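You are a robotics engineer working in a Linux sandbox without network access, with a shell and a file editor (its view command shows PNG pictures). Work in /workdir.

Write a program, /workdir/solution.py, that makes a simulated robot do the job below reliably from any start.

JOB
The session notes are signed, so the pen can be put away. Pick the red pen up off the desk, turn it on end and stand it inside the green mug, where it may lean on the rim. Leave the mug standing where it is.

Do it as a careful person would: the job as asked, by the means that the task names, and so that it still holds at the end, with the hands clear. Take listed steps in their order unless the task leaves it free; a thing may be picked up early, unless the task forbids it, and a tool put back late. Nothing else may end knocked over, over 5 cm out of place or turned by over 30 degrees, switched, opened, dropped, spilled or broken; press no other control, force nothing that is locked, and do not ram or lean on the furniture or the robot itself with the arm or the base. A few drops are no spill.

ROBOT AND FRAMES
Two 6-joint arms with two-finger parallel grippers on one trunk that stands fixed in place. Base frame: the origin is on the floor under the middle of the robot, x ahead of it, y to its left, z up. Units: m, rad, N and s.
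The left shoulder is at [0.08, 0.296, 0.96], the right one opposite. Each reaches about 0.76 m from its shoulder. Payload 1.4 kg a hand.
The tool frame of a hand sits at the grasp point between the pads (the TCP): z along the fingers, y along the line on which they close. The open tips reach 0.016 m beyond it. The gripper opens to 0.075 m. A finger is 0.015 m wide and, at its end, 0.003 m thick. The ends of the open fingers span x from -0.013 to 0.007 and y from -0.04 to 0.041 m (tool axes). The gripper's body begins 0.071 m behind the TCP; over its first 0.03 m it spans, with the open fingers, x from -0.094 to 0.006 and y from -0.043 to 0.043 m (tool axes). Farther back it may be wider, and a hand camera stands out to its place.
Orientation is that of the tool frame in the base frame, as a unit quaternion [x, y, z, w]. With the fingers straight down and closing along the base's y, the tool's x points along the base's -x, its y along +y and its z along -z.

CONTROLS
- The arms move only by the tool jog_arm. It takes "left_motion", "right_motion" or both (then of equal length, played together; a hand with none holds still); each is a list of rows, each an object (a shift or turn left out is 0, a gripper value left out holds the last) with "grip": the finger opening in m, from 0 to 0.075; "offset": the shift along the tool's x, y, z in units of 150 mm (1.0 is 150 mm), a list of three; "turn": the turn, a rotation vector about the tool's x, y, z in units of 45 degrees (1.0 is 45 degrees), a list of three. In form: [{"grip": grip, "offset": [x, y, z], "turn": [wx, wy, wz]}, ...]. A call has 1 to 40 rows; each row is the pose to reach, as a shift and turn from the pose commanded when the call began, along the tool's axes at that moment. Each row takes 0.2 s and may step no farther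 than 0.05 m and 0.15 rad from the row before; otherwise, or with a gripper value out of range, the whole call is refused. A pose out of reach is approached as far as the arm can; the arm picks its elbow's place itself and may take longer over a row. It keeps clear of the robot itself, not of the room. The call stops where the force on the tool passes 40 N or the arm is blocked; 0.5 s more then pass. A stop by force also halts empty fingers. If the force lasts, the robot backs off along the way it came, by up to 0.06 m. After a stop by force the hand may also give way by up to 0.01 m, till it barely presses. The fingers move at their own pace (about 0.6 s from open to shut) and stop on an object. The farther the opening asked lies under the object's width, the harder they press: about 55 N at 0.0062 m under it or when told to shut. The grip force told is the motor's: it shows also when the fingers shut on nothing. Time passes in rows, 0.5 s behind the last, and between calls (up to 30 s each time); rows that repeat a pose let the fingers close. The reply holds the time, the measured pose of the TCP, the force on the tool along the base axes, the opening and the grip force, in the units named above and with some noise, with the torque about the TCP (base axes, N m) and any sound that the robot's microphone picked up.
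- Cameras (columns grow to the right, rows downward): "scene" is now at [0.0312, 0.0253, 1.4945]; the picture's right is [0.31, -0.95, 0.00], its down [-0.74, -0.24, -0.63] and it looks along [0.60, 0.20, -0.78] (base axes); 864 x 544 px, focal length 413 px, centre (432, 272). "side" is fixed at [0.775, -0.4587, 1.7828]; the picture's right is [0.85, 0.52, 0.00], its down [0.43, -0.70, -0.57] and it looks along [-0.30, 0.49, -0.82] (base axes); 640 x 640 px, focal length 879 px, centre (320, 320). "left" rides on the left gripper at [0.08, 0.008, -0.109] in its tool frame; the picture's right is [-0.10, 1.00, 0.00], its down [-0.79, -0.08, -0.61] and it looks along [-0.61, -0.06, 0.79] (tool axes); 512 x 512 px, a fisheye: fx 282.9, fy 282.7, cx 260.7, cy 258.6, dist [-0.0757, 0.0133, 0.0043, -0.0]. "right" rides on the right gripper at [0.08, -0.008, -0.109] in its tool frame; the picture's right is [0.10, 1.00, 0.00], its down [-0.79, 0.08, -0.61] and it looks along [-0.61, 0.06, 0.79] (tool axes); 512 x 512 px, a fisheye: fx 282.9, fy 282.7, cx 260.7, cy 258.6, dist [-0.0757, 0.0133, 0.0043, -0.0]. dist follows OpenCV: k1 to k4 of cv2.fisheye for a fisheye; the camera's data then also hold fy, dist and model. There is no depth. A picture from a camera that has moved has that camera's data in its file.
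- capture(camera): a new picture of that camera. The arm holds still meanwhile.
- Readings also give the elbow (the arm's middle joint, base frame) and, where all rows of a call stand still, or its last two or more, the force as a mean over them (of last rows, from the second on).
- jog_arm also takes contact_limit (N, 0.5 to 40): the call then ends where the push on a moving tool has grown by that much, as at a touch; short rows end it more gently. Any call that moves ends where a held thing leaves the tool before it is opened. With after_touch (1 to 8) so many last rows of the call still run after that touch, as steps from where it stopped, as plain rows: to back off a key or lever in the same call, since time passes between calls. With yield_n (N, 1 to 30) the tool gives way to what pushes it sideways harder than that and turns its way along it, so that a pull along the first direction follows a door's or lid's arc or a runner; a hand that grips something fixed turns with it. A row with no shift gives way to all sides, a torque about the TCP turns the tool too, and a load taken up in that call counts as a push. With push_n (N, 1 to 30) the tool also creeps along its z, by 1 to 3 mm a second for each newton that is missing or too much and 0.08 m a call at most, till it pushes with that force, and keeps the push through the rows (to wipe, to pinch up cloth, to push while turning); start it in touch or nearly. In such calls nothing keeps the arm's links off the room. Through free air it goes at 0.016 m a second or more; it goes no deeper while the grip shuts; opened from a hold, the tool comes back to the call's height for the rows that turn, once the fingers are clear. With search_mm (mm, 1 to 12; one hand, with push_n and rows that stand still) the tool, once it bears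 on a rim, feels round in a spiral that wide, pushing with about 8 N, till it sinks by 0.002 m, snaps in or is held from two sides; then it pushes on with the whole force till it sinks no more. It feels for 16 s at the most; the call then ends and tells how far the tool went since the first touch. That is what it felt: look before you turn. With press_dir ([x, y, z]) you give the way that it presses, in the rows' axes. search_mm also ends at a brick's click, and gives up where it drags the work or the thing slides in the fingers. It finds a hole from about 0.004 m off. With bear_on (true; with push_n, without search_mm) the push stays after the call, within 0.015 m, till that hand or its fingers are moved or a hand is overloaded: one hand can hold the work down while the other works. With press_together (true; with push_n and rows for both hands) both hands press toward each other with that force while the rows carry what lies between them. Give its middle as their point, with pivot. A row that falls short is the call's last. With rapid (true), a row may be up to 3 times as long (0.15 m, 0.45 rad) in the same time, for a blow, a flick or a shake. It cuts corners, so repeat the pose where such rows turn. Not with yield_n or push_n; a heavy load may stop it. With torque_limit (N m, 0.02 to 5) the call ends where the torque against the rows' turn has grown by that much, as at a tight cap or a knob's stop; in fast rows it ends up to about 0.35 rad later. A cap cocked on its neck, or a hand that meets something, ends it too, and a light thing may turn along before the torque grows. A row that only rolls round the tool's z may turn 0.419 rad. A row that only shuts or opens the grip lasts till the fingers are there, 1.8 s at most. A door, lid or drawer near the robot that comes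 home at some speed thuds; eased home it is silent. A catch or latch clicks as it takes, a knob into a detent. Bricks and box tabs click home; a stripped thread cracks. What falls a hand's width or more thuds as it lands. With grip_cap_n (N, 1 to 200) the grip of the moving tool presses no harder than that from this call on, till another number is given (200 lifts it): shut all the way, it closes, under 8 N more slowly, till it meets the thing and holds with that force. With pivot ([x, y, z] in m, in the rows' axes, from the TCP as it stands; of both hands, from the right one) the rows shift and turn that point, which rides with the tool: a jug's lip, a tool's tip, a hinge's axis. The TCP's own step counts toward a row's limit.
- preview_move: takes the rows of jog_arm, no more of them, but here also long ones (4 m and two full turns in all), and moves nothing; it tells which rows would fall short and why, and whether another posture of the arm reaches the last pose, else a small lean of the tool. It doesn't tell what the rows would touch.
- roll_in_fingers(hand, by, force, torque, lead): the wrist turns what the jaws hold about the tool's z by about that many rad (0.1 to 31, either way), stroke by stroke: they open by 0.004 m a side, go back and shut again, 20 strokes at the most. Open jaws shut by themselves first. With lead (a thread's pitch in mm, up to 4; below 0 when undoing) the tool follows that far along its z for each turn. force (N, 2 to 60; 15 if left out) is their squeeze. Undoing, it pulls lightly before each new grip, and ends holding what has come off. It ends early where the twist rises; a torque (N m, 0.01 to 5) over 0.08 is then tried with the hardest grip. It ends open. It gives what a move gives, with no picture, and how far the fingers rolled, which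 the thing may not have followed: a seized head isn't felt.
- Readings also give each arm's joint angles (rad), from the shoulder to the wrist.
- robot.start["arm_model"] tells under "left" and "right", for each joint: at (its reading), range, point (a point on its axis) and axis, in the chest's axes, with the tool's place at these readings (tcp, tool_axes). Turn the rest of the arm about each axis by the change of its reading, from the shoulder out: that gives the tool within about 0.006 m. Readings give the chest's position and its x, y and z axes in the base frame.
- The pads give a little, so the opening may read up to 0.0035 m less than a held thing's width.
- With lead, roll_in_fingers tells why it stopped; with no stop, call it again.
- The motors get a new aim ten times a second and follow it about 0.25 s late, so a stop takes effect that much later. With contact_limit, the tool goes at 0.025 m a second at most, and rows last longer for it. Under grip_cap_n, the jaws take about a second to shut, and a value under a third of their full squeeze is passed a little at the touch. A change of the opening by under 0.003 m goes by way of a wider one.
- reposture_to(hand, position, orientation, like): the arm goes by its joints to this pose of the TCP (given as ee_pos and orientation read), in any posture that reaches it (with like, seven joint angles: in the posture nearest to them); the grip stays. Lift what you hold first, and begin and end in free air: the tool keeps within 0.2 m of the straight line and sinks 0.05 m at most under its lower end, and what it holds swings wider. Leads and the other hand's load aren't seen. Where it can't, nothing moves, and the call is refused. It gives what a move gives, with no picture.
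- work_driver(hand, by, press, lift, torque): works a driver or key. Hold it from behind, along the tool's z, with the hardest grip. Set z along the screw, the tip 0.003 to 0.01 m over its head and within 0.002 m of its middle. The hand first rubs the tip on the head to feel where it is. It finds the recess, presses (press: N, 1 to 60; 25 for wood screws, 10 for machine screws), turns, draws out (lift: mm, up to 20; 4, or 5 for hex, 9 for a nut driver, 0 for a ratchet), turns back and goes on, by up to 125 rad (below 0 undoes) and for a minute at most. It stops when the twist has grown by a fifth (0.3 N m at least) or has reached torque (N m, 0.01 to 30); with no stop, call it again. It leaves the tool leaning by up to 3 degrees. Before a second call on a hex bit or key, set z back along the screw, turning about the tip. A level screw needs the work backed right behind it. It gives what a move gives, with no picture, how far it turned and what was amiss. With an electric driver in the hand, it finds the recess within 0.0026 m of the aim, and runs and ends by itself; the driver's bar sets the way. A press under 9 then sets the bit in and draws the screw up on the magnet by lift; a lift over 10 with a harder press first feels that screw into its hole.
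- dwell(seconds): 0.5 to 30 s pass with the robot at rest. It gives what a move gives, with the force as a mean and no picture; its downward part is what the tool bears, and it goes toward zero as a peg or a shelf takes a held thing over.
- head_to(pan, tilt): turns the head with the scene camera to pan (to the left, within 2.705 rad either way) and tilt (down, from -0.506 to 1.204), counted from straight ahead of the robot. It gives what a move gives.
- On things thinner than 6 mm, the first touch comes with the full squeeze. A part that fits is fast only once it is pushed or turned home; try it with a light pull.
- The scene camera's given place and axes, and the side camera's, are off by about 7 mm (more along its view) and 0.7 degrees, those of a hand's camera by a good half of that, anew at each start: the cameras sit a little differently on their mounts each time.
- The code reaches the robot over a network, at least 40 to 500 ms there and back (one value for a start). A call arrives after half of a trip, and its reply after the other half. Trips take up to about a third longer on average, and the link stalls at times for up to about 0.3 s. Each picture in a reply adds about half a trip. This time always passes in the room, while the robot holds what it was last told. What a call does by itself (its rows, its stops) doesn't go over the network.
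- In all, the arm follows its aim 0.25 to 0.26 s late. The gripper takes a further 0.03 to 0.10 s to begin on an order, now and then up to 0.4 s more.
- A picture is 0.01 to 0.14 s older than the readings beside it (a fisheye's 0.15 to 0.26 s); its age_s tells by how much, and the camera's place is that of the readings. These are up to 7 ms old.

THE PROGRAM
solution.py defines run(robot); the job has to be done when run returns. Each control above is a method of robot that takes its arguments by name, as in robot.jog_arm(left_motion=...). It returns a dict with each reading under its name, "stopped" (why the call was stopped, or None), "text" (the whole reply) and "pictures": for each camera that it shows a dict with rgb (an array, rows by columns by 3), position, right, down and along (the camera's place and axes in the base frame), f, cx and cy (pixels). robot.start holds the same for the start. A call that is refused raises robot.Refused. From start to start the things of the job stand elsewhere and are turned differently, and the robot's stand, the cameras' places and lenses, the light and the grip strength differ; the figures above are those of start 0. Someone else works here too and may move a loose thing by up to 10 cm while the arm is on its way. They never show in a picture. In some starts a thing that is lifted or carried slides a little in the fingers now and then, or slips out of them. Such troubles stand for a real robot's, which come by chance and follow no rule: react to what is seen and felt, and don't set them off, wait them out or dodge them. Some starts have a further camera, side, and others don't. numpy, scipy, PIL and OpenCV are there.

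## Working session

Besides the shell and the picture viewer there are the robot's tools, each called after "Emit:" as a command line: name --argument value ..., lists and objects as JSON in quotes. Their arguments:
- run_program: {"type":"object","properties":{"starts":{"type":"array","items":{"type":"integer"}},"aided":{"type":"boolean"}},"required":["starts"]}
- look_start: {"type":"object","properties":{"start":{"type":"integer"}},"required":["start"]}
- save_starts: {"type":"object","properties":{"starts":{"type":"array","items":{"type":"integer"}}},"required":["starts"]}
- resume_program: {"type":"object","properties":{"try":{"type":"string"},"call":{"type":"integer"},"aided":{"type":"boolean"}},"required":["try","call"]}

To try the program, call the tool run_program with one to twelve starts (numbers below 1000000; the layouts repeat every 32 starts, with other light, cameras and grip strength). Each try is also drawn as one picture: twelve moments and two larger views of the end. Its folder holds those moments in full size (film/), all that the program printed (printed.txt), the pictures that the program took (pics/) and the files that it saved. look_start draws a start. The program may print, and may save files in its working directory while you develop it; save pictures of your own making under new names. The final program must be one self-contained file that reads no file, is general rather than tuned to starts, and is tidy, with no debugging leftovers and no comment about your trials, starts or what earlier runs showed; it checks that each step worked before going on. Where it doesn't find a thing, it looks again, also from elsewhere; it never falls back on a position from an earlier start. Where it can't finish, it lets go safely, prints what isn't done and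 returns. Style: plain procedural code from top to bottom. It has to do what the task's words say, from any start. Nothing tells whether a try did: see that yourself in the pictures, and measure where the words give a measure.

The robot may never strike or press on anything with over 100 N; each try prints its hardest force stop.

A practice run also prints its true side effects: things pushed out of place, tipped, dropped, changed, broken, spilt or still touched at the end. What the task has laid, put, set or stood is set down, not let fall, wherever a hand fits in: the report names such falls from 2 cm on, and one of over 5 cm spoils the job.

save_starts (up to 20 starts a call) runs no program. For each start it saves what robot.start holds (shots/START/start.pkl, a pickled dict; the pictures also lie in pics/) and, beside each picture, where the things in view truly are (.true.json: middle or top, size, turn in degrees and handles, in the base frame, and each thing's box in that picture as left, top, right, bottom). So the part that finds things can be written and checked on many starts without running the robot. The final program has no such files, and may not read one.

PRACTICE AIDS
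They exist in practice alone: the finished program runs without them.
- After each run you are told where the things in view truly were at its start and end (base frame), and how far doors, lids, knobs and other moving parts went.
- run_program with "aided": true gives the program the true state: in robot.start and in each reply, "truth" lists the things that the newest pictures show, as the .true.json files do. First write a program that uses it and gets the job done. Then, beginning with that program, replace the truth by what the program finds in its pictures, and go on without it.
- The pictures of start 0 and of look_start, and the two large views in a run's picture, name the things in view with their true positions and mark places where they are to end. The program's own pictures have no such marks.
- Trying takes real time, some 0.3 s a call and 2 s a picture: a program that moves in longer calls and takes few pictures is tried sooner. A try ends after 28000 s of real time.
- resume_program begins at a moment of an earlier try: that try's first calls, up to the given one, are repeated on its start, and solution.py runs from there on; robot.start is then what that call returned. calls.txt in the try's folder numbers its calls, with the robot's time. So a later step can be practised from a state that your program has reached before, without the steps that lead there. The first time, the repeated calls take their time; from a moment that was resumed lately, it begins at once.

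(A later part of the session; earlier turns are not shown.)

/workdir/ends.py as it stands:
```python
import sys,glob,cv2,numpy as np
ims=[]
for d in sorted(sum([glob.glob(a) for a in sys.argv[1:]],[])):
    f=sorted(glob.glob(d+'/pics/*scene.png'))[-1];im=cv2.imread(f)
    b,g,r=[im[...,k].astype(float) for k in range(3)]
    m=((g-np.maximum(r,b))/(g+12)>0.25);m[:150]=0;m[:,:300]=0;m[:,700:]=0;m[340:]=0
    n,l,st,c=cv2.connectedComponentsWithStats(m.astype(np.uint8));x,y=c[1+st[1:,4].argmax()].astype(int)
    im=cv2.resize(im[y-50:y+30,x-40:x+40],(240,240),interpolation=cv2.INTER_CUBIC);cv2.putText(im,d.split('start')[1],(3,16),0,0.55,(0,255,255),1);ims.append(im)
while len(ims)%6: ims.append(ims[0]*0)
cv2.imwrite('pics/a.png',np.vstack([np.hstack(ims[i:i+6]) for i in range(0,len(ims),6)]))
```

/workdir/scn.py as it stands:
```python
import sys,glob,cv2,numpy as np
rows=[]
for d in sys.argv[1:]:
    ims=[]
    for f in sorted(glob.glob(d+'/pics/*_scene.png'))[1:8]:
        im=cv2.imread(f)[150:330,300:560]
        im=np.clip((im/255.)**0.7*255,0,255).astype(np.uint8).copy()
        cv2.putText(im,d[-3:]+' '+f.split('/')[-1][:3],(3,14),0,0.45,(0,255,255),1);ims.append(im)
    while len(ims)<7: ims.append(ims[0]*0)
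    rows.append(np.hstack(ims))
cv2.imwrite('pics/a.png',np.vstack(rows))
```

View /workdir/pics/a.png

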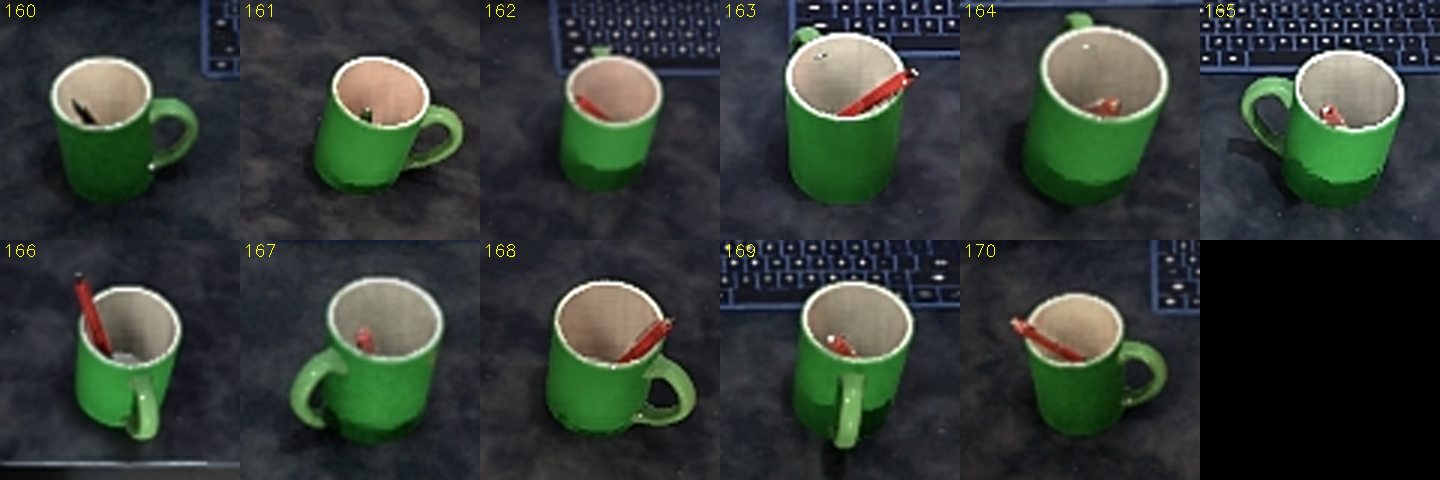

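Emit:
run_program --starts '[171,172,173,174,175,176,177,178,179,180,181]' --aided false

```text
start 171: the program ran to its end; ended at 102 s after 65 calls; force stops 0; side effects: none; picture: runs/028_start171/film.png
truly, at the start (base frame, m): pen middle [0.484, -0.034, 0.765], turned 72.0 degrees; mug top [0.59, -0.185, 0.767], turned -155.0 degrees; mug middle [0.574, -0.193, 0.807], turned -155.0 degrees; sticky notes middle [0.45, 0.36, 0.765], turned -78.0 degrees
truly, at the end (base frame, m): pen middle [0.584, -0.178, 0.826], turned 132.0 degrees; mug top [0.59, -0.185, 0.767], turned -155.0 degrees; sticky notes middle [0.45, 0.36, 0.765], turned -78.0 degrees; headphone lead middle [0.535, 0.542, 0.765]; headphone plug middle [0.652, 0.36, 0.767], turned -90.0 degrees; mug middle [0.574, -0.193, 0.807], turned -155.0 degrees
truly, parts that move: control key slides from 0 (shut) to 1 (open) mm: -0 at the start, -0 to -0 on the way, -0 at the end; fn key slides from 0 (shut) to 1 (open) mm: -0 at the start, -0 to -0 on the way, -0 at the end; alt key slides from 0 (shut) to 1 (open) mm: -0 at the start, -0 to -0 on the way, -0 at the end; shift key slides from 0 (shut) to 1 (open) mm: -0 at the start, -0 to -0 on the way, -0 at the end; caps key slides from 0 (shut) to 1 (open) mm: -0 at the start, -0 to -0 on the way, -0 at the end; space bar slides from 0 (shut) to 1 (open) mm: -0 at the start, -0 to -0 on the way, -0 at the end; tab key slides from 0 (shut) to 1 (open) mm: -0 at the start, -0 to -0 on the way, -0 at the end; escape key slides from 0 (shut) to 1 (open) mm: -0 at the start, -0 to -0 on the way, -0 at the end
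The pen stands in the mug.

start 172: the program ran to its end; ended at 73 s after 57 calls; force stops 0; side effects: none; picture: runs/028_start172/film.png
truly, at the start (base frame, m): pen middle [0.543, 0.191, 0.765], turned 41.0 degrees; mug top [0.478, -0.074, 0.767], turned 139.0 degrees; mug middle [0.464, -0.062, 0.807], turned 139.0 degrees; sticky notes middle [0.45, 0.36, 0.765], turned -78.0 degrees; headphone plug middle [0.651, 0.36, 0.767], turned -90.0 degrees; headphone lead middle [0.535, 0.542, 0.765]
truly, at the end (base frame, m): pen middle [0.465, -0.078, 0.826], turned -33.0 degrees; mug top [0.478, -0.074, 0.767], turned 139.0 degrees; sticky notes middle [0.45, 0.36, 0.765], turned -78.0 degrees; headphone lead middle [0.535, 0.542, 0.765]; headphone plug middle [0.651, 0.36, 0.767], turned -90.0 degrees
truly, parts that move: control key slides from 0 (shut) to 1 (open) mm: -0 at the start, -0 to -0 on the way, -0 at the end; shift key slides from 0 (shut) to 1 (open) mm: -0 at the start, -0 to -0 on the way, -0 at the end; caps key slides from 0 (shut) to 1 (open) mm: -0 at the start, -0 to -0 on the way, -0 at the end; tab key slides from 0 (shut) to 1 (open) mm: -0 at the start, -0 to -0 on the way, -0 at the end; fn key slides from 0 (shut) to 1 (open) mm: -0 at the start, -0 to -0 on the way, -0 at the end; alt key slides from 0 (shut) to 1 (open) mm: -0 at the start, -0 to -0 on the way, -0 at the end; letter z key slides from 0 (shut) to 1 (open) mm: -0 at the start, -0 to -0 on the way, -0 at the end; letter a key slides from 0 (shut) to 1 (open) mm: -0 at the start, -0 to -0 on the way, -0 at the end
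The pen stands in the mug.

start 173: the program ran to its end; ended at 257 s after 186 calls; force stops 0; side effects: none; picture: runs/028_start173/film.png
truly, at the start (base frame, m): pen middle [0.512, 0.156, 0.765], turned -130.0 degrees; mug top [0.652, -0.214, 0.767], turned -44.0 degrees; sticky notes middle [0.45, 0.36, 0.765], turned -78.0 degrees; headphone lead middle [0.535, 0.542, 0.765]; mug middle [0.665, -0.227, 0.807], turned -44.0 degrees; headphone plug middle [0.652, 0.36, 0.767], turned -90.0 degrees
truly, at the end (base frame, m): pen middle [0.644, -0.217, 0.826], turned -165.0 degrees; mug top [0.652, -0.214, 0.767], turned -44.0 degrees; sticky notes middle [0.45, 0.36, 0.765], turned -78.0 degrees; headphone lead middle [0.535, 0.542, 0.765]; headphone plug middle [0.652, 0.36, 0.767], turned -90.0 degrees
truly, parts that move: control key slides from 0 (shut) to 1 (open) mm: -0 at the start, -0 to -0 on the way, -0 at the end; fn key slides from 0 (shut) to 1 (open) mm: -0 at the start, -0 to -0 on the way, -0 at the end; shift key slides from 0 (shut) to 1 (open) mm: -0 at the start, -0 to -0 on the way, -0 at the end; alt key slides from 0 (shut) to 1 (open) mm: -0 at the start, -0 to -0 on the way, -0 at the end; letter z key slides from 0 (shut) to 1 (open) mm: -0 at the start, -0 to -0 on the way, -0 at the end; caps key slides from 0 (shut) to 1 (open) mm: -0 at the start, -0 to -0 on the way, -0 at the end; letter x key slides from 0 (shut) to 1 (open) mm: -0 at the start, -0 to -0 on the way, -0 at the end; letter a key slides from 0 (shut) to 1 (open) mm: -0 at the start, -0 to -0 on the way, -0 at the end
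The pen stands in the mug.

start 174: the program ran to its end; ended at 95 s after 62 calls; force stops 0; side effects: none; picture: runs/028_start174/film.png
truly, at the start (base frame, m): pen middle [0.493, 0.093, 0.765], turned -119.0 degrees; mug top [0.58, -0.135, 0.767], turned -86.0 degrees; sticky notes middle [0.4, 0.36, 0.765], turned -78.0 degrees; headphone lead middle [0.485, 0.542, 0.765]; mug middle [0.581, -0.153, 0.807], turned -86.0 degrees; headphone plug middle [0.602, 0.36, 0.767], turned -90.0 degrees
truly, at the end (base frame, m): pen middle [0.57, -0.157, 0.834], turned -115.0 degrees; mug top [0.58, -0.135, 0.767], turned -86.0 degrees; sticky notes middle [0.4, 0.36, 0.765], turned -78.0 degrees; headphone lead middle [0.485, 0.542, 0.765]; headphone plug middle [0.602, 0.36, 0.767], turned -90.0 degrees
truly, parts that move: control key slides from 0 (shut) to 1 (open) mm: -0 at the start, -0 to -0 on the way, -0 at the end; fn key slides from 0 (shut) to 1 (open) mm: -0 at the start, -0 to -0 on the way, -0 at the end; shift key slides from 0 (shut) to 1 (open) mm: -0 at the start, -0 to -0 on the way, -0 at the end; alt key slides from 0 (shut) to 1 (open) mm: -0 at the start, -0 to -0 on the way, -0 at the end; letter z key slides from 0 (shut) to 1 (open) mm: -0 at the start, -0 to -0 on the way, -0 at the end; caps key slides from 0 (shut) to 1 (open) mm: -0 at the start, -0 to -0 on the way, -0 at the end; letter x key slides from 0 (shut) to 1 (open) mm: -0 at the start, -0 to -0 on the way, -0 at the end; letter a key slides from 0 (shut) to 1 (open) mm: -0 at the start, -0 to -0 on the way, -0 at the end
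The pen stands in the mug.

start 175: the program ran to its end; ended at 74 s after 57 calls; force stops 0; side effects: none; picture: runs/028_start175/film.png
truly, at the start (base frame, m): pen middle [0.474, 0.021, 0.765], turned 74.0 degrees; mug top [0.61, 0.012, 0.767], turned -96.0 degrees; mug middle [0.608, -0.006, 0.807], turned -96.0 degrees; sticky notes middle [0.4, 0.41, 0.765], turned -78.0 degrees; headphone plug middle [0.601, 0.41, 0.767], turned -90.0 degrees
truly, at the end (base frame, m): pen middle [0.589, 0.015, 0.833], turned 167.0 degrees; mug top [0.61, 0.012, 0.767], turned -96.0 degrees; sticky notes middle [0.4, 0.41, 0.765], turned -78.0 degrees; headphone lead middle [0.485, 0.592, 0.765]; headphone plug middle [0.601, 0.41, 0.767], turned -90.0 degrees
truly, parts that move: fn key slides from 0 (shut) to 1 (open) mm: -0 at the start, -0 to -0 on the way, -0 at the end; alt key slides from 0 (shut) to 1 (open) mm: -0 at the start, -0 to -0 on the way, -0 at the end; shift key slides from 0 (shut) to 1 (open) mm: -0 at the start, -0 to -0 on the way, -0 at the end; letter z key slides from 0 (shut) to 1 (open) mm: -0 at the start, -0 to -0 on the way, -0 at the end; caps key slides from 0 (shut) to 1 (open) mm: -0 at the start, -0 to -0 on the way, -0 at the end; letter x key slides from 0 (shut) to 1 (open) mm: -0 at the start, -0 to -0 on the way, -0 at the end; letter c key slides from 0 (shut) to 1 (open) mm: -0 at the start, -0 to -0 on the way, -0 at the end; letter s key slides from 0 (shut) to 1 (open) mm: -0 at the start, -0 to -0 on the way, -0 at the end
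The pen stands in the mug.

start 176: the program ran to its end; ended at 160 s after 107 calls; force stops 0; side effects: none; picture: runs/028_start176/film.png
truly, at the start (base frame, m): pen middle [0.5, 0.165, 0.765], turned 155.0 degrees; mug top [0.55, -0.004, 0.767], turned -31.0 degrees; sticky notes middle [0.4, 0.36, 0.765], turned -78.0 degrees; headphone plug middle [0.602, 0.36, 0.767], turned -90.0 degrees; headphone lead middle [0.485, 0.542, 0.765]; mug middle [0.565, -0.013, 0.807], turned -31.0 degrees
truly, at the end (base frame, m): pen middle [0.54, -0.003, 0.825], turned 157.0 degrees; mug top [0.55, -0.004, 0.767], turned -31.0 degrees; sticky notes middle [0.4, 0.36, 0.765], turned -78.0 degrees; headphone lead middle [0.485, 0.542, 0.765]; headphone plug middle [0.602, 0.36, 0.767], turned -90.0 degrees
truly, parts that move: control key slides from 0 (shut) to 1 (open) mm: -0 at the start, -0 to -0 on the way, -0 at the end; shift key slides from 0 (shut) to 1 (open) mm: -0 at the start, -0 to -0 on the way, -0 at the end; fn key slides from 0 (shut) to 1 (open) mm: -0 at the start, -0 to -0 on the way, -0 at the end; caps key slides from 0 (shut) to 1 (open) mm: -0 at the start, -0 to -0 on the way, -0 at the end; alt key slides from 0 (shut) to 1 (open) mm: -0 at the start, -0 to -0 on the way, -0 at the end; tab key slides from 0 (shut) to 1 (open) mm: -0 at the start, -0 to -0 on the way, -0 at the end; remote talk gain knob turns from 0 (shut) to 270 (open) degrees: 135 at the start, 135 to 135 on the way, 135 at the end; remote talk button slides from 0 (shut) to 2 (open) mm: -0 at the start, -0 to -0 on the way, -0 at the end
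The pen stands in the mug.

start 177: the program ran to its end; ended at 76 s after 63 calls; force stops 0; side effects: none; picture: runs/028_start177/film.png
truly, at the start (base frame, m): pen middle [0.505, 0.034, 0.765], turned -7.0 degrees; mug top [0.659, -0.094, 0.767], turned -97.0 degrees; sticky notes middle [0.4, 0.31, 0.765], turned -78.0 degrees; headphone lead middle [0.485, 0.492, 0.765]; mug middle [0.657, -0.112, 0.807], turned -97.0 degrees; headphone plug middle [0.602, 0.31, 0.767], turned -90.0 degrees
truly, at the end (base frame, m): pen middle [0.651, -0.093, 0.825], turned -4.0 degrees; mug top [0.659, -0.094, 0.767], turned -97.0 degrees; sticky notes middle [0.4, 0.31, 0.765], turned -78.0 degrees; headphone lead middle [0.485, 0.492, 0.765]; headphone plug middle [0.602, 0.31, 0.767], turned -90.0 degrees
truly, parts that move: control key slides from 0 (shut) to 1 (open) mm: -0 at the start, -0 to -0 on the way, -0 at the end; fn key slides from 0 (shut) to 1 (open) mm: -0 at the start, -0 to -0 on the way, -0 at the end; shift key slides from 0 (shut) to 1 (open) mm: -0 at the start, -0 to -0 on the way, -0 at the end; alt key slides from 0 (shut) to 1 (open) mm: -0 at the start, -0 to -0 on the way, -0 at the end; letter z key slides from 0 (shut) to 1 (open) mm: -0 at the start, -0 to -0 on the way, -0 at the end; caps key slides from 0 (shut) to 1 (open) mm: -0 at the start, -0 to -0 on the way, -0 at the end; letter c key slides from 0 (shut) to 1 (open) mm: -0 at the start, -0 to -0 on the way, -0 at the end; letter d key slides from 0 (shut) to 1 (open) mm: -0 at the start, -0 to -0 on the way, -0 at the end
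The pen stands in the mug.

start 178: the program ran to its end; ended at 156 s after 97 calls; force stops 0; side effects: none; picture: runs/028_start178/film.png
truly, at the start (base frame, m): pen middle [0.559, 0.125, 0.765], turned 11.0 degrees; mug top [0.593, -0.035, 0.767], turned 95.0 degrees; sticky notes middle [0.4, 0.36, 0.765], turned -78.0 degrees; headphone lead middle [0.485, 0.542, 0.765]; mug middle [0.592, -0.017, 0.807], turned 95.0 degrees; headphone plug middle [0.602, 0.36, 0.767], turned -90.0 degrees
truly, at the end (base frame, m): pen middle [0.586, -0.038, 0.826], turned 6.0 degrees; mug top [0.593, -0.035, 0.767], turned 95.0 degrees; sticky notes middle [0.4, 0.36, 0.765], turned -78.0 degrees; headphone lead middle [0.485, 0.542, 0.765]; headphone plug middle [0.602, 0.36, 0.767], turned -90.0 degrees
truly, parts that move: control key slides from 0 (shut) to 1 (open) mm: -0 at the start, -0 to -0 on the way, -0 at the end; shift key slides from 0 (shut) to 1 (open) mm: -0 at the start, -0 to -0 on the way, -0 at the end; fn key slides from 0 (shut) to 1 (open) mm: -0 at the start, -0 to -0 on the way, -0 at the end; caps key slides from 0 (shut) to 1 (open) mm: -0 at the start, -0 to -0 on the way, -0 at the end; alt key slides from 0 (shut) to 1 (open) mm: -0 at the start, -0 to -0 on the way, -0 at the end; letter z key slides from 0 (shut) to 1 (open) mm: -0 at the start, -0 to -0 on the way, -0 at the end; tab key slides from 0 (shut) to 1 (open) mm: -0 at the start, -0 to -0 on the way, -0 at the end; letter a key slides from 0 (shut) to 1 (open) mm: -0 at the start, -0 to -0 on the way, -0 at the end
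The pen stands in the mug.

start 179: the program ran to its end; ended at 105 s after 67 calls; force stops 0; side effects: none; picture: runs/028_start179/film.png
truly, at the start (base frame, m): pen middle [0.453, 0.06, 0.765], turned 129.0 degrees; mug top [0.668, 0.055, 0.767], turned 174.0 degrees; sticky notes middle [0.45, 0.36, 0.765], turned -78.0 degrees; mug middle [0.65, 0.057, 0.807], turned 174.0 degrees; headphone plug middle [0.652, 0.36, 0.767], turned -90.0 degrees; headphone lead middle [0.535, 0.542, 0.765]
truly, at the end (base frame, m): pen middle [0.654, 0.041, 0.833], turned 44.0 degrees; mug top [0.668, 0.055, 0.767], turned 174.0 degrees; sticky notes middle [0.45, 0.36, 0.765], turned -78.0 degrees; headphone lead middle [0.535, 0.542, 0.765]; headphone plug middle [0.652, 0.36, 0.767], turned -90.0 degrees
truly, parts that move: control key slides from 0 (shut) to 1 (open) mm: -0 at the start, -0 to -0 on the way, -0 at the end; fn key slides from 0 (shut) to 1 (open) mm: -0 at the start, -0 to -0 on the way, -0 at the end; alt key slides from 0 (shut) to 1 (open) mm: -0 at the start, -0 to -0 on the way, -0 at the end; shift key slides from 0 (shut) to 1 (open) mm: -0 at the start, -0 to -0 on the way, -0 at the end; letter z key slides from 0 (shut) to 1 (open) mm: -0 at the start, -0 to -0 on the way, -0 at the end; letter x key slides from 0 (shut) to 1 (open) mm: -0 at the start, -0 to -0 on the way, -0 at the end; caps key slides from 0 (shut) to 1 (open) mm: -0 at the start, -0 to -0 on the way, -0 at the end; letter c key slides from 0 (shut) to 1 (open) mm: -0 at the start, -0 to -0 on the way, -0 at the end
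The pen stands in the mug.

start 180: the program ran to its end; ended at 71 s after 55 calls; force stops 0; side effects: none; picture: runs/028_start180/film.png
truly, at the start (base frame, m): pen middle [0.468, 0.08, 0.765], turned 21.0 degrees; mug top [0.58, -0.22, 0.767], turned -60.0 degrees; sticky notes middle [0.45, 0.31, 0.765], turned -78.0 degrees; mug middle [0.589, -0.236, 0.807], turned -60.0 degrees; headphone lead middle [0.535, 0.492, 0.765]; headphone plug middle [0.652, 0.31, 0.767], turned -90.0 degrees
truly, at the end (base frame, m): pen middle [0.574, -0.216, 0.826], turned -40.0 degrees; mug top [0.58, -0.22, 0.767], turned -60.0 degrees; sticky notes middle [0.45, 0.31, 0.765], turned -78.0 degrees; headphone lead middle [0.535, 0.492, 0.765]; mug middle [0.589, -0.236, 0.807], turned -60.0 degrees; headphone plug middle [0.652, 0.31, 0.767], turned -90.0 degrees
truly, parts that move: control key slides from 0 (shut) to 1 (open) mm: -0 at the start, -0 to -0 on the way, -0 at the end; fn key slides from 0 (shut) to 1 (open) mm: -0 at the start, -0 to -0 on the way, -0 at the end; shift key slides from 0 (shut) to 1 (open) mm: -0 at the start, -0 to -0 on the way, -0 at the end; alt key slides from 0 (shut) to 1 (open) mm: -0 at the start, -0 to -0 on the way, -0 at the end; letter z key slides from 0 (shut) to 1 (open) mm: -0 at the start, -0 to -0 on the way, -0 at the end; caps key slides from 0 (shut) to 1 (open) mm: -0 at the start, -0 to -0 on the way, -0 at the end; letter x key slides from 0 (shut) to 1 (open) mm: -0 at the start, -0 to -0 on the way, -0 at the end; letter a key slides from 0 (shut) to 1 (open) mm: -0 at the start, -0 to -0 on the way, -0 at the end
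The pen stands in the mug.

start 181: the program ran to its end; ended at 76 s after 61 calls; force stops 0; side effects: none; picture: runs/028_start181/film.png
truly, at the start (base frame, m): pen middle [0.491, 0.004, 0.765], turned -99.0 degrees; mug middle [0.544, -0.154, 0.807], turned 137.0 degrees; sticky notes middle [0.45, 0.36, 0.765], turned -78.0 degrees; headphone plug middle [0.652, 0.36, 0.767], turned -90.0 degrees
truly, at the end (base frame, m): pen middle [0.568, -0.186, 0.836], turned 124.0 degrees; mug top [0.557, -0.166, 0.767], turned 137.0 degrees; sticky notes middle [0.45, 0.36, 0.765], turned -78.0 degrees; headphone lead middle [0.535, 0.542, 0.765]; headphone plug middle [0.652, 0.36, 0.767], turned -90.0 degrees; mug middle [0.544, -0.154, 0.807], turned 137.0 degrees
truly, parts that move: control key slides from 0 (shut) to 1 (open) mm: -0 at the start, -0 to -0 on the way, -0 at the end; fn key slides from 0 (shut) to 1 (open) mm: -0 at the start, -0 to -0 on the way, -0 at the end; shift key slides from 0 (shut) to 1 (open) mm: -0 at the start, -0 to -0 on the way, -0 at the end; alt key slides from 0 (shut) to 1 (open) mm: -0 at the start, -0 to -0 on the way, -0 at the end; letter z key slides from 0 (shut) to 1 (open) mm: -0 at the start, -0 to -0 on the way, -0 at the end; caps key slides from 0 (shut) to 1 (open) mm: -0 at the start, -0 to -0 on the way, -0 at the end; letter x key slides from 0 (shut) to 1 (open) mm: -0 at the start, -0 to -0 on the way, -0 at the end; letter a key slides from 0 (shut) to 1 (open) mm: -0 at the start, -0 to -0 on the way, -0 at the end
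The pen stands in the mug.
```

Emit:
run_program --starts '[182,183,184,185,186,187,188,189,190,191]' --aided false

```text
start 182: the program ran to its end; ended at 134 s after 103 calls; force stops 0; side effects: none; picture: runs/029_start182/film.png
truly, at the start (base frame, m): pen middle [0.452, -0.122, 0.765], turned 56.0 degrees; mug top [0.59, -0.008, 0.767], turned -35.0 degrees; sticky notes middle [0.4, 0.31, 0.765], turned -78.0 degrees; mug middle [0.605, -0.018, 0.807], turned -35.0 degrees; space bar middle [0.734, -0.224, 0.767], slid to -0.0 (shut 0.0, open 0.001); menu key middle [0.736, -0.322, 0.767], slid to -0.0 (shut 0.0, open 0.001); second control key middle [0.736, -0.347, 0.767], slid to -0.0 (shut 0.0, open 0.001); alt key middle [0.733, -0.149, 0.767], slid to -0.0 (shut 0.0, open 0.001); letter b key middle [0.752, -0.21, 0.767], slid to -0.0 (shut 0.0, open 0.001); fn key middle [0.733, -0.126, 0.767], slid to -0.0 (shut 0.0, open 0.001); letter v key middle [0.752, -0.192, 0.767], slid to -0.0 (shut 0.0, open 0.001)
truly, at the end (base frame, m): pen middle [0.596, -0.017, 0.826], turned 83.0 degrees; mug top [0.59, -0.008, 0.767], turned -35.0 degrees; sticky notes middle [0.4, 0.31, 0.765], turned -78.0 degrees; headphone lead middle [0.485, 0.492, 0.765]; headphone plug middle [0.602, 0.31, 0.767], turned -90.0 degrees; wired headphones middle [0.717, 0.51, 0.794], turned -90.0 degrees
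truly, parts that move: space bar slides from 0 (shut) to 1 (open) mm: -0 at the start, -0 to -0 on the way, -0 at the end; menu key slides from 0 (shut) to 1 (open) mm: -0 at the start, -0 to -0 on the way, -0 at the end; second control key slides from 0 (shut) to 1 (open) mm: -0 at the start, -0 to -0 on the way, -0 at the end; alt key slides from 0 (shut) to 1 (open) mm: -0 at the start, -0 to -0 on the way, -0 at the end; letter b key slides from 0 (shut) to 1 (open) mm: -0 at the start, -0 to -0 on the way, -0 at the end; fn key slides from 0 (shut) to 1 (open) mm: -0 at the start, -0 to -0 on the way, -0 at the end; letter v key slides from 0 (shut) to 1 (open) mm: -0 at the start, -0 to -0 on the way, -0 at the end; control key slides from 0 (shut) to 1 (open) mm: -0 at the start, -0 to -0 on the way, -0 at the end
The pen stands in the mug.

start 183: the program ran to its end; ended at 112 s after 71 calls; force stops 0; side effects: none; picture: runs/029_start183/film.png
truly, at the start (base frame, m): pen middle [0.531, 0.184, 0.765], turned 26.0 degrees; sticky notes middle [0.5, 0.36, 0.765], turned -78.0 degrees; mug middle [0.713, -0.047, 0.807], turned -170.0 degrees
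truly, at the end (base frame, m): pen middle [0.724, -0.039, 0.825], turned -16.0 degrees; mug top [0.731, -0.044, 0.767], turned -170.0 degrees; sticky notes middle [0.5, 0.36, 0.765], turned -78.0 degrees; headphone lead middle [0.585, 0.542, 0.765]
truly, parts that move: control key slides from 0 (shut) to 1 (open) mm: -0 at the start, -0 to -0 on the way, -0 at the end; fn key slides from 0 (shut) to 1 (open) mm: -0 at the start, -0 to -0 on the way, -0 at the end; alt key slides from 0 (shut) to 1 (open) mm: -0 at the start, -0 to -0 on the way, -0 at the end; shift key slides from 0 (shut) to 1 (open) mm: -0 at the start, -0 to -0 on the way, -0 at the end; caps key slides from 0 (shut) to 1 (open) mm: -0 at the start, -0 to -0 on the way, -0 at the end; tab key slides from 0 (shut) to 1 (open) mm: -0 at the start, -0 to -0 on the way, -0 at the end; letter a key slides from 0 (shut) to 1 (open) mm: -0 at the start, -0 to -0 on the way, -0 at the end; letter q key slides from 0 (shut) to 1 (open) mm: -0 at the start, -0 to -0 on the way, -0 at the end
The pen stands in the mug.

start 184: the program ran to its end; ended at 212 s after 140 calls; force stops 0; side effects: none; picture: runs/029_start184/film.png
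truly, at the start (base frame, m): pen middle [0.623, -0.003, 0.765], turned 20.0 degrees; mug middle [0.598, -0.11, 0.807], turned -26.0 degrees; sticky notes middle [0.45, 0.36, 0.765], turned -78.0 degrees
truly, at the end (base frame, m): pen middle [0.571, -0.102, 0.826], turned -43.0 degrees; mug top [0.582, -0.102, 0.767], turned -26.0 degrees; sticky notes middle [0.45, 0.36, 0.765], turned -78.0 degrees; headphone lead middle [0.535, 0.542, 0.765]; headphone plug middle [0.652, 0.36, 0.767], turned -90.0 degrees
truly, parts that move: control key slides from 0 (shut) to 1 (open) mm: -0 at the start, -0 to -0 on the way, -0 at the end; fn key slides from 0 (shut) to 1 (open) mm: -0 at the start, -0 to -0 on the way, -0 at the end; shift key slides from 0 (shut) to 1 (open) mm: -0 at the start, -0 to -0 on the way, -0 at the end; alt key slides from 0 (shut) to 1 (open) mm: -0 at the start, -0 to -0 on the way, -0 at the end; caps key slides from 0 (shut) to 1 (open) mm: -0 at the start, -0 to -0 on the way, -0 at the end; tab key slides from 0 (shut) to 1 (open) mm: -0 at the start, -0 to -0 on the way, -0 at the end; letter d key slides from 0 (shut) to 1 (open) mm: -0 at the start, -0 to -0 on the way, -0 at the end; space bar slides from 0 (shut) to 1 (open) mm: -0 at the start, -0 to -0 on the way, -0 at the end
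The pen stands in the mug.

start 185: the program ran to its end; ended at 166 s after 123 calls; force stops 0; side effects: none; picture: runs/029_start185/film.png
truly, at the start (base frame, m): pen middle [0.496, 0.026, 0.765], turned 4.0 degrees; mug middle [0.45, -0.116, 0.807], turned -56.0 degrees; sticky notes middle [0.4, 0.31, 0.765], turned -78.0 degrees
truly, at the end (base frame, m): pen middle [0.42, -0.111, 0.833], turned 11.0 degrees; mug top [0.44, -0.101, 0.767], turned -56.0 degrees; sticky notes middle [0.4, 0.31, 0.765], turned -78.0 degrees; headphone lead middle [0.485, 0.492, 0.765]; headphone plug middle [0.602, 0.31, 0.767], turned -90.0 degrees; mug middle [0.45, -0.116, 0.807], turned -56.0 degrees; wired headphones middle [0.717, 0.51, 0.794], turned -90.0 degrees
truly, parts that move: control key slides from 0 (shut) to 1 (open) mm: -0 at the start, -0 to -0 on the way, -0 at the end; fn key slides from 0 (shut) to 1 (open) mm: -0 at the start, -0 to -0 on the way, -0 at the end; shift key slides from 0 (shut) to 1 (open) mm: -0 at the start, -0 to -0 on the way, -0 at the end; alt key slides from 0 (shut) to 1 (open) mm: -0 at the start, -0 to -0 on the way, -0 at the end; letter z key slides from 0 (shut) to 1 (open) mm: -0 at the start, -0 to -0 on the way, -0 at the end; caps key slides from 0 (shut) to 1 (open) mm: -0 at the start, -0 to -0 on the way, -0 at the end; letter x key slides from 0 (shut) to 1 (open) mm: -0 at the start, -0 to -0 on the way, -0 at the end; letter a key slides from 0 (shut) to 1 (open) mm: -0 at the start, -0 to -0 on the way, -0 at the end
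The pen stands in the mug.

start 186: the program ran to its end; ended at 379 s after 267 calls; force stops 0; side effects: none; picture: runs/029_start186/film.png
truly, at the start (base frame, m): pen middle [0.514, 0.034, 0.765], turned 37.0 degrees; sticky notes middle [0.45, 0.31, 0.765], turned -78.0 degrees; headphone plug middle [0.652, 0.31, 0.767], turned -90.0 degrees; mug middle [0.662, -0.186, 0.807], turned 175.0 degrees
truly, at the end (base frame, m): pen middle [0.674, -0.194, 0.825], turned 37.0 degrees; sticky notes middle [0.45, 0.31, 0.765], turned -78.0 degrees; headphone lead middle [0.535, 0.492, 0.765]; headphone plug middle [0.652, 0.31, 0.767], turned -90.0 degrees
truly, parts that move: control key slides from 0 (shut) to 1 (open) mm: -0 at the start, -0 to -0 on the way, -0 at the end; fn key slides from 0 (shut) to 1 (open) mm: -0 at the start, -0 to -0 on the way, -0 at the end; alt key slides from 0 (shut) to 1 (open) mm: -0 at the start, -0 to -0 on the way, -0 at the end; shift key slides from 0 (shut) to 1 (open) mm: -0 at the start, -0 to -0 on the way, -0 at the end; caps key slides from 0 (shut) to 1 (open) mm: -0 at the start, -0 to -0 on the way, -0 at the end; tab key slides from 0 (shut) to 1 (open) mm: -0 at the start, -0 to -0 on the way, -0 at the end; space bar slides from 0 (shut) to 1 (open) mm: -0 at the start, -0 to -0 on the way, -0 at the end; escape key slides from 0 (shut) to 1 (open) mm: -0 at the start, -0 to -0 on the way, -0 at the end
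The pen stands in the mug.

start 187: the program ran to its end; ended at 71 s after 57 calls; force stops 0; side effects: none; picture: runs/029_start187/film.png
truly, at the start (base frame, m): pen middle [0.394, -0.048, 0.765], turned 97.0 degrees; mug top [0.53, -0.103, 0.767], turned 68.0 degrees; mug middle [0.537, -0.087, 0.807], turned 68.0 degrees; sticky notes middle [0.4, 0.36, 0.765], turned -78.0 degrees
truly, at the end (base frame, m): pen middle [0.52, -0.106, 0.826], turned -32.0 degrees; mug top [0.53, -0.103, 0.767], turned 68.0 degrees; sticky notes middle [0.4, 0.36, 0.765], turned -78.0 degrees; headphone lead middle [0.485, 0.542, 0.765]; headphone plug middle [0.602, 0.36, 0.767], turned -90.0 degrees
truly, parts that move: alt key slides from 0 (shut) to 1 (open) mm: -0 at the start, -0 to -0 on the way, -0 at the end; fn key slides from 0 (shut) to 1 (open) mm: -0 at the start, -0 to -0 on the way, -0 at the end; control key slides from 0 (shut) to 1 (open) mm: -0 at the start, -0 to -0 on the way, -0 at the end; space bar slides from 0 (shut) to 1 (open) mm: -0 at the start, -0 to -0 on the way, -0 at the end; shift key slides from 0 (shut) to 1 (open) mm: -0 at the start, -0 to -0 on the way, -0 at the end; caps key slides from 0 (shut) to 1 (open) mm: -0 at the start, -0 to -0 on the way, -0 at the end; tab key slides from 0 (shut) to 1 (open) mm: -0 at the start, -0 to -0 on the way, -0 at the end; second control key slides from 0 (shut) to 1 (open) mm: -0 at the start, -0 to -0 on the way, -0 at the end
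The pen stands in the mug.

start 188: the program ran to its end; ended at 71 s after 55 calls; force stops 0; side effects: none; picture: runs/029_start188/film.png
truly, at the start (base frame, m): pen middle [0.524, 0.155, 0.765], turned 30.0 degrees; mug top [0.615, -0.191, 0.767], turned -11.0 degrees; sticky notes middle [0.4, 0.36, 0.765], turned -78.0 degrees; headphone lead middle [0.485, 0.542, 0.765]; mug middle [0.633, -0.195, 0.807], turned -11.0 degrees; headphone plug middle [0.602, 0.36, 0.767], turned -90.0 degrees
truly, at the end (base frame, m): pen middle [0.604, -0.195, 0.826], turned -26.0 degrees; mug top [0.615, -0.191, 0.767], turned -11.0 degrees; sticky notes middle [0.4, 0.36, 0.765], turned -78.0 degrees; headphone lead middle [0.485, 0.542, 0.765]; headphone plug middle [0.602, 0.36, 0.767], turned -90.0 degrees
truly, parts that move: control key slides from 0 (shut) to 1 (open) mm: -0 at the start, -0 to -0 on the way, -0 at the end; fn key slides from 0 (shut) to 1 (open) mm: -0 at the start, -0 to -0 on the way, -0 at the end; shift key slides from 0 (shut) to 1 (open) mm: -0 at the start, -0 to -0 on the way, -0 at the end; caps key slides from 0 (shut) to 1 (open) mm: -0 at the start, -0 to -0 on the way, -0 at the end; alt key slides from 0 (shut) to 1 (open) mm: -0 at the start, -0 to -0 on the way, -0 at the end; letter z key slides from 0 (shut) to 1 (open) mm: -0 at the start, -0 to -0 on the way, -0 at the end; tab key slides from 0 (shut) to 1 (open) mm: -0 at the start, -0 to -0 on the way, -0 at the end; letter a key slides from 0 (shut) to 1 (open) mm: -0 at the start, -0 to -0 on the way, -0 at the end
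The pen stands in the mug.

start 189: the program ran to its end; ended at 76 s after 59 calls; force stops 0; side effects: none; picture: runs/029_start189/film.png
truly, at the start (base frame, m): pen middle [0.546, 0.012, 0.765], turned -160.0 degrees; mug top [0.634, -0.185, 0.767], turned -174.0 degrees; sticky notes middle [0.45, 0.36, 0.765], turned -78.0 degrees; mug middle [0.616, -0.187, 0.807], turned -174.0 degrees; headphone lead middle [0.535, 0.542, 0.765]; headphone plug middle [0.652, 0.36, 0.767], turned -90.0 degrees
truly, at the end (base frame, m): pen middle [0.628, -0.178, 0.826], turned 136.0 degrees; mug top [0.634, -0.185, 0.767], turned -174.0 degrees; sticky notes middle [0.45, 0.36, 0.765], turned -78.0 degrees; headphone lead middle [0.535, 0.542, 0.765]; headphone plug middle [0.652, 0.36, 0.767], turned -90.0 degrees
truly, parts that move: control key slides from 0 (shut) to 1 (open) mm: -0 at the start, -0 to -0 on the way, -0 at the end; fn key slides from 0 (shut) to 1 (open) mm: -0 at the start, -0 to -0 on the way, -0 at the end; alt key slides from 0 (shut) to 1 (open) mm: -0 at the start, -0 to -0 on the way, -0 at the end; shift key slides from 0 (shut) to 1 (open) mm: -0 at the start, -0 to -0 on the way, -0 at the end; letter z key slides from 0 (shut) to 1 (open) mm: -0 at the start, -0 to -0 on the way, -0 at the end; letter x key slides from 0 (shut) to 1 (open) mm: -0 at the start, -0 to -0 on the way, -0 at the end; caps key slides from 0 (shut) to 1 (open) mm: -0 at the start, -0 to -0 on the way, -0 at the end; letter c key slides from 0 (shut) to 1 (open) mm: -0 at the start, -0 to -0 on the way, -0 at the end
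The pen stands in the mug.

start 190: the program ran to its end; ended at 163 s after 126 calls; force stops 0; side effects: none; picture: runs/029_start190/film.png
truly, at the start (base frame, m): pen middle [0.524, 0.057, 0.765], turned -48.0 degrees; mug top [0.673, 0.036, 0.767], turned 102.0 degrees; sticky notes middle [0.45, 0.36, 0.765], turned -78.0 degrees; headphone plug middle [0.652, 0.36, 0.767], turned -90.0 degrees; mug middle [0.669, 0.053, 0.807], turned 102.0 degrees; headphone lead middle [0.535, 0.542, 0.765]
truly, at the end (base frame, m): pen middle [0.667, 0.041, 0.826], turned -56.0 degrees; mug top [0.673, 0.036, 0.767], turned 102.0 degrees; sticky notes middle [0.45, 0.36, 0.765], turned -78.0 degrees; headphone lead middle [0.535, 0.542, 0.765]; headphone plug middle [0.652, 0.36, 0.767], turned -90.0 degrees
truly, parts that move: control key slides from 0 (shut) to 1 (open) mm: -0 at the start, -0 to -0 on the way, -0 at the end; fn key slides from 0 (shut) to 1 (open) mm: -0 at the start, -0 to -0 on the way, -0 at the end; shift key slides from 0 (shut) to 1 (open) mm: -0 at the start, -0 to -0 on the way, -0 at the end; alt key slides from 0 (shut) to 1 (open) mm: -0 at the start, -0 to -0 on the way, -0 at the end; caps key slides from 0 (shut) to 1 (open) mm: -0 at the start, -0 to -0 on the way, -0 at the end; tab key slides from 0 (shut) to 1 (open) mm: -0 at the start, -0 to -0 on the way, -0 at the end; letter w key slides from 0 (shut) to 1 (open) mm: -0 at the start, -0 to -0 on the way, -0 at the end; space bar slides from 0 (shut) to 1 (open) mm: -0 at the start, -0 to -0 on the way, -0 at the end
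The pen stands in the mug.

start 191: the program ran to its end; ended at 158 s after 118 calls; force stops 0; side effects: none; picture: runs/029_start191/film.png
truly, at the start (base frame, m): pen middle [0.607, 0.026, 0.765], turned -26.0 degrees; sticky notes middle [0.45, 0.36, 0.765], turned -78.0 degrees; mug middle [0.593, -0.113, 0.807], turned -179.0 degrees
truly, at the end (base frame, m): pen middle [0.606, -0.134, 0.834], turned 55.0 degrees; mug top [0.611, -0.113, 0.767], turned -179.0 degrees; sticky notes middle [0.45, 0.36, 0.765], turned -78.0 degrees; headphone lead middle [0.535, 0.542, 0.765]; headphone plug middle [0.652, 0.36, 0.767], turned -90.0 degrees
truly, parts that move: control key slides from 0 (shut) to 1 (open) mm: -0 at the start, -0 to -0 on the way, -0 at the end; fn key slides from 0 (shut) to 1 (open) mm: -0 at the start, -0 to -0 on the way, -0 at the end; shift key slides from 0 (shut) to 1 (open) mm: -0 at the start, -0 to -0 on the way, -0 at the end; alt key slides from 0 (shut) to 1 (open) mm: -0 at the start, -0 to -0 on the way, -0 at the end; caps key slides from 0 (shut) to 1 (open) mm: -0 at the start, -0 to -0 on the way, -0 at the end; tab key slides from 0 (shut) to 1 (open) mm: -0 at the start, -0 to -0 on the way, -0 at the end; letter v key slides from 0 (shut) to 1 (open) mm: -0 at the start, -0 to -0 on the way, -0 at the end; space bar slides from 0 (shut) to 1 (open) mm: -0 at the start, -0 to -0 on the way, -0 at the end
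The pen stands in the mug.
```

```bash
cd /workdir && cmp solution.py final_v2.py && python ends.py 'runs/028*' 'runs/029*' && for d in runs/028* runs/029*; do echo $d $(ls $d/pics/*.png | grep -v '/000_' | sed 's/.*_\([a-z]*\).png/\1/' | sed 's/scene/S/;s/side/D/;s/left/l/;s/right/r/' | tr -d '\n'); done
```

```text
runs/028_start171 SlllllllllS
runs/028_start172 SlllllllllS
runs/028_start173 SrrrSllllSllllSrrrrrrSrrrrrrrrrS
runs/028_start174 SlllllllllS
runs/028_start175 SlllllllllS
runs/028_start176 SllllSlllllllllS
runs/028_start177 SrrrrrrrrrrS
runs/028_start178 SllllSlllllllllS
runs/028_start179 SrrrrrrrrrrrS
runs/028_start180 SlllllllllS
runs/028_start181 SlllllllllS
runs/029_start182 SrrSrrrrSrrrrrrrrrS
runs/029_start183 SlllSlllllllllS
runs/029_start184 SllllSllllSlllllllllS
runs/029_start185 SlllllSrrrSrrrrrrrrrS
runs/029_start186 SrrrrrSrrrrrSrrrrrSrrrrrrSrrrrSrrrrrrrrrrrS
runs/029_start187 SrrrrrrrrrrS
runs/029_start188 SlllllllllS
runs/029_start189 SlllllllllS
runs/029_start190 SllllSlllllSlllllllllS
runs/029_start191 SllSllllSlllllllllS
```

View /workdir/pics/a.png

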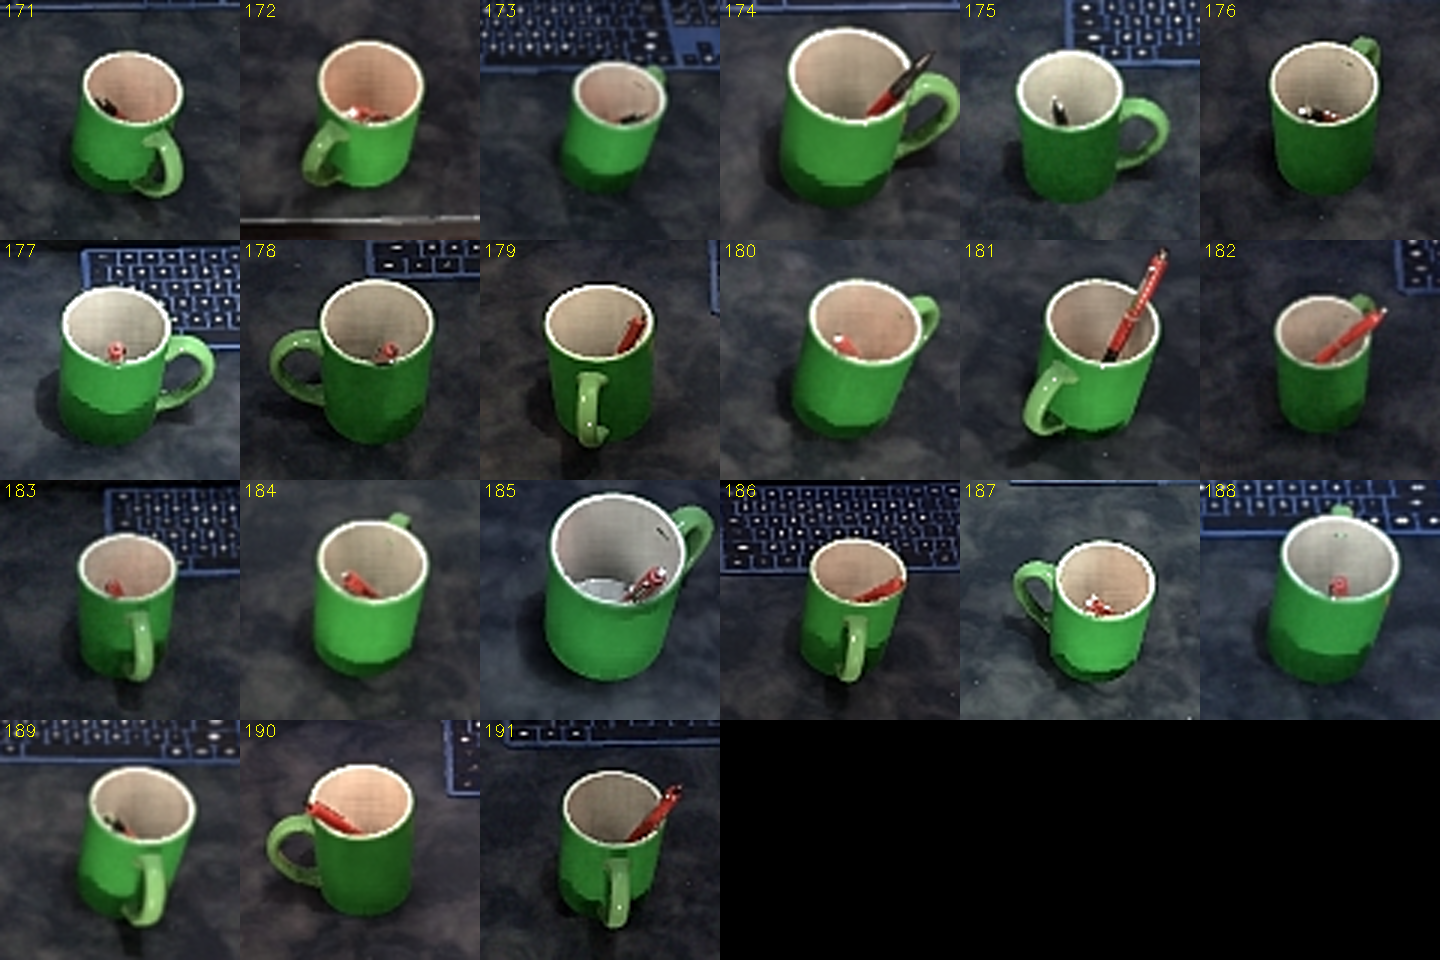

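```bash
cd /workdir && cmp solution.py final_v2.py && python scn.py runs/029_start186 runs/028_start173 runs/027_start169 runs/027_start170 runs/027_start161 runs/029_start184 runs/029_start185 runs/029_start190 && python - <<'E'
import glob
for n in (186,173,169,170,161,184,185,190):
    d=glob.glob('/workdir/runs/02[789]_start%d'%n)[0]
    cams=[f.split('_')[-1][:-4] for f in sorted(glob.glob(d+'/pics/*.png')) if '/000_' not in f]
    s='';k=0;j=0
    for l in open(d+'/calls.txt'):
        t=l.split()
        if t[-1]=='capture':
            c=cams[k];k+=1;s+='%d%s'%(j,'S(#%s) '%t[0] if c=='scene' else c[0]+' ');j=0
        else: j+=1
    print(n,s)
E
```

```text
186 3S(#4) 3r 2r 1r 4r 13r 22S(#55) 2r 2r 3r 11r 5r 5S(#89) 2r 1r 2r 12r 5r 5S(#122) 2r 1r 2r 10r 6r 4r 5S(#159) 2r 4r 3r 10r 26S(#209) 2r 2r 1r 3r 10r 5r 4r 2r 2r 2r 1r 12S(#267) 
173 2S(#3) 2r 2r 2r 4S(#17) 2l 2l 3l 10l 11S(#50) 2l 2l 4l 11l 22S(#96) 2r 3r 2r 2r 7r 5r 6S(#130) 2r 2r 5r 10r 5r 3r 2r 4r 2r 11S(#186) 
169 3S(#4) 2l 1l 1l 8l 5l 5S(#32) 2l 1l 2l 7l 5l 5S(#60) 2l 1l 2l 7l 5l 4l 2l 2l 1l 13S(#109) 
170 3S(#4) 2l 1l 1l 9l 5l 4S(#32) 2l 1l 4S(#42) 2l 2l 1l 2l 8l 5l 3l 2l 1l 1l 12S(#92) 
161 3S(#4) 3l 1l 1l 8l 5l 5S(#33) 2r 2r 1r 2r 8r 5r 3r 2r 2r 1r 11S(#83) 0s 
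184 3S(#4) 2l 1l 2l 8l 11S(#33) 3l 2l 1l 16l 25S(#85) 2l 2l 2l 7l 5l 4l 2l 4l 2l 15S(#140) 
185 3S(#4) 2l 1l 4l 9l 12l 23S(#61) 2r 2r 1r 4S(#74) 2r 1r 1r 9r 5r 3r 2r 1r 2r 13S(#123) 
190 3S(#4) 2l 1l 4l 11l 21S(#48) 2l 1l 1l 8l 5l 5S(#76) 2l 1l 1l 8l 6l 4l 2l 2l 1l 13S(#126) 
```

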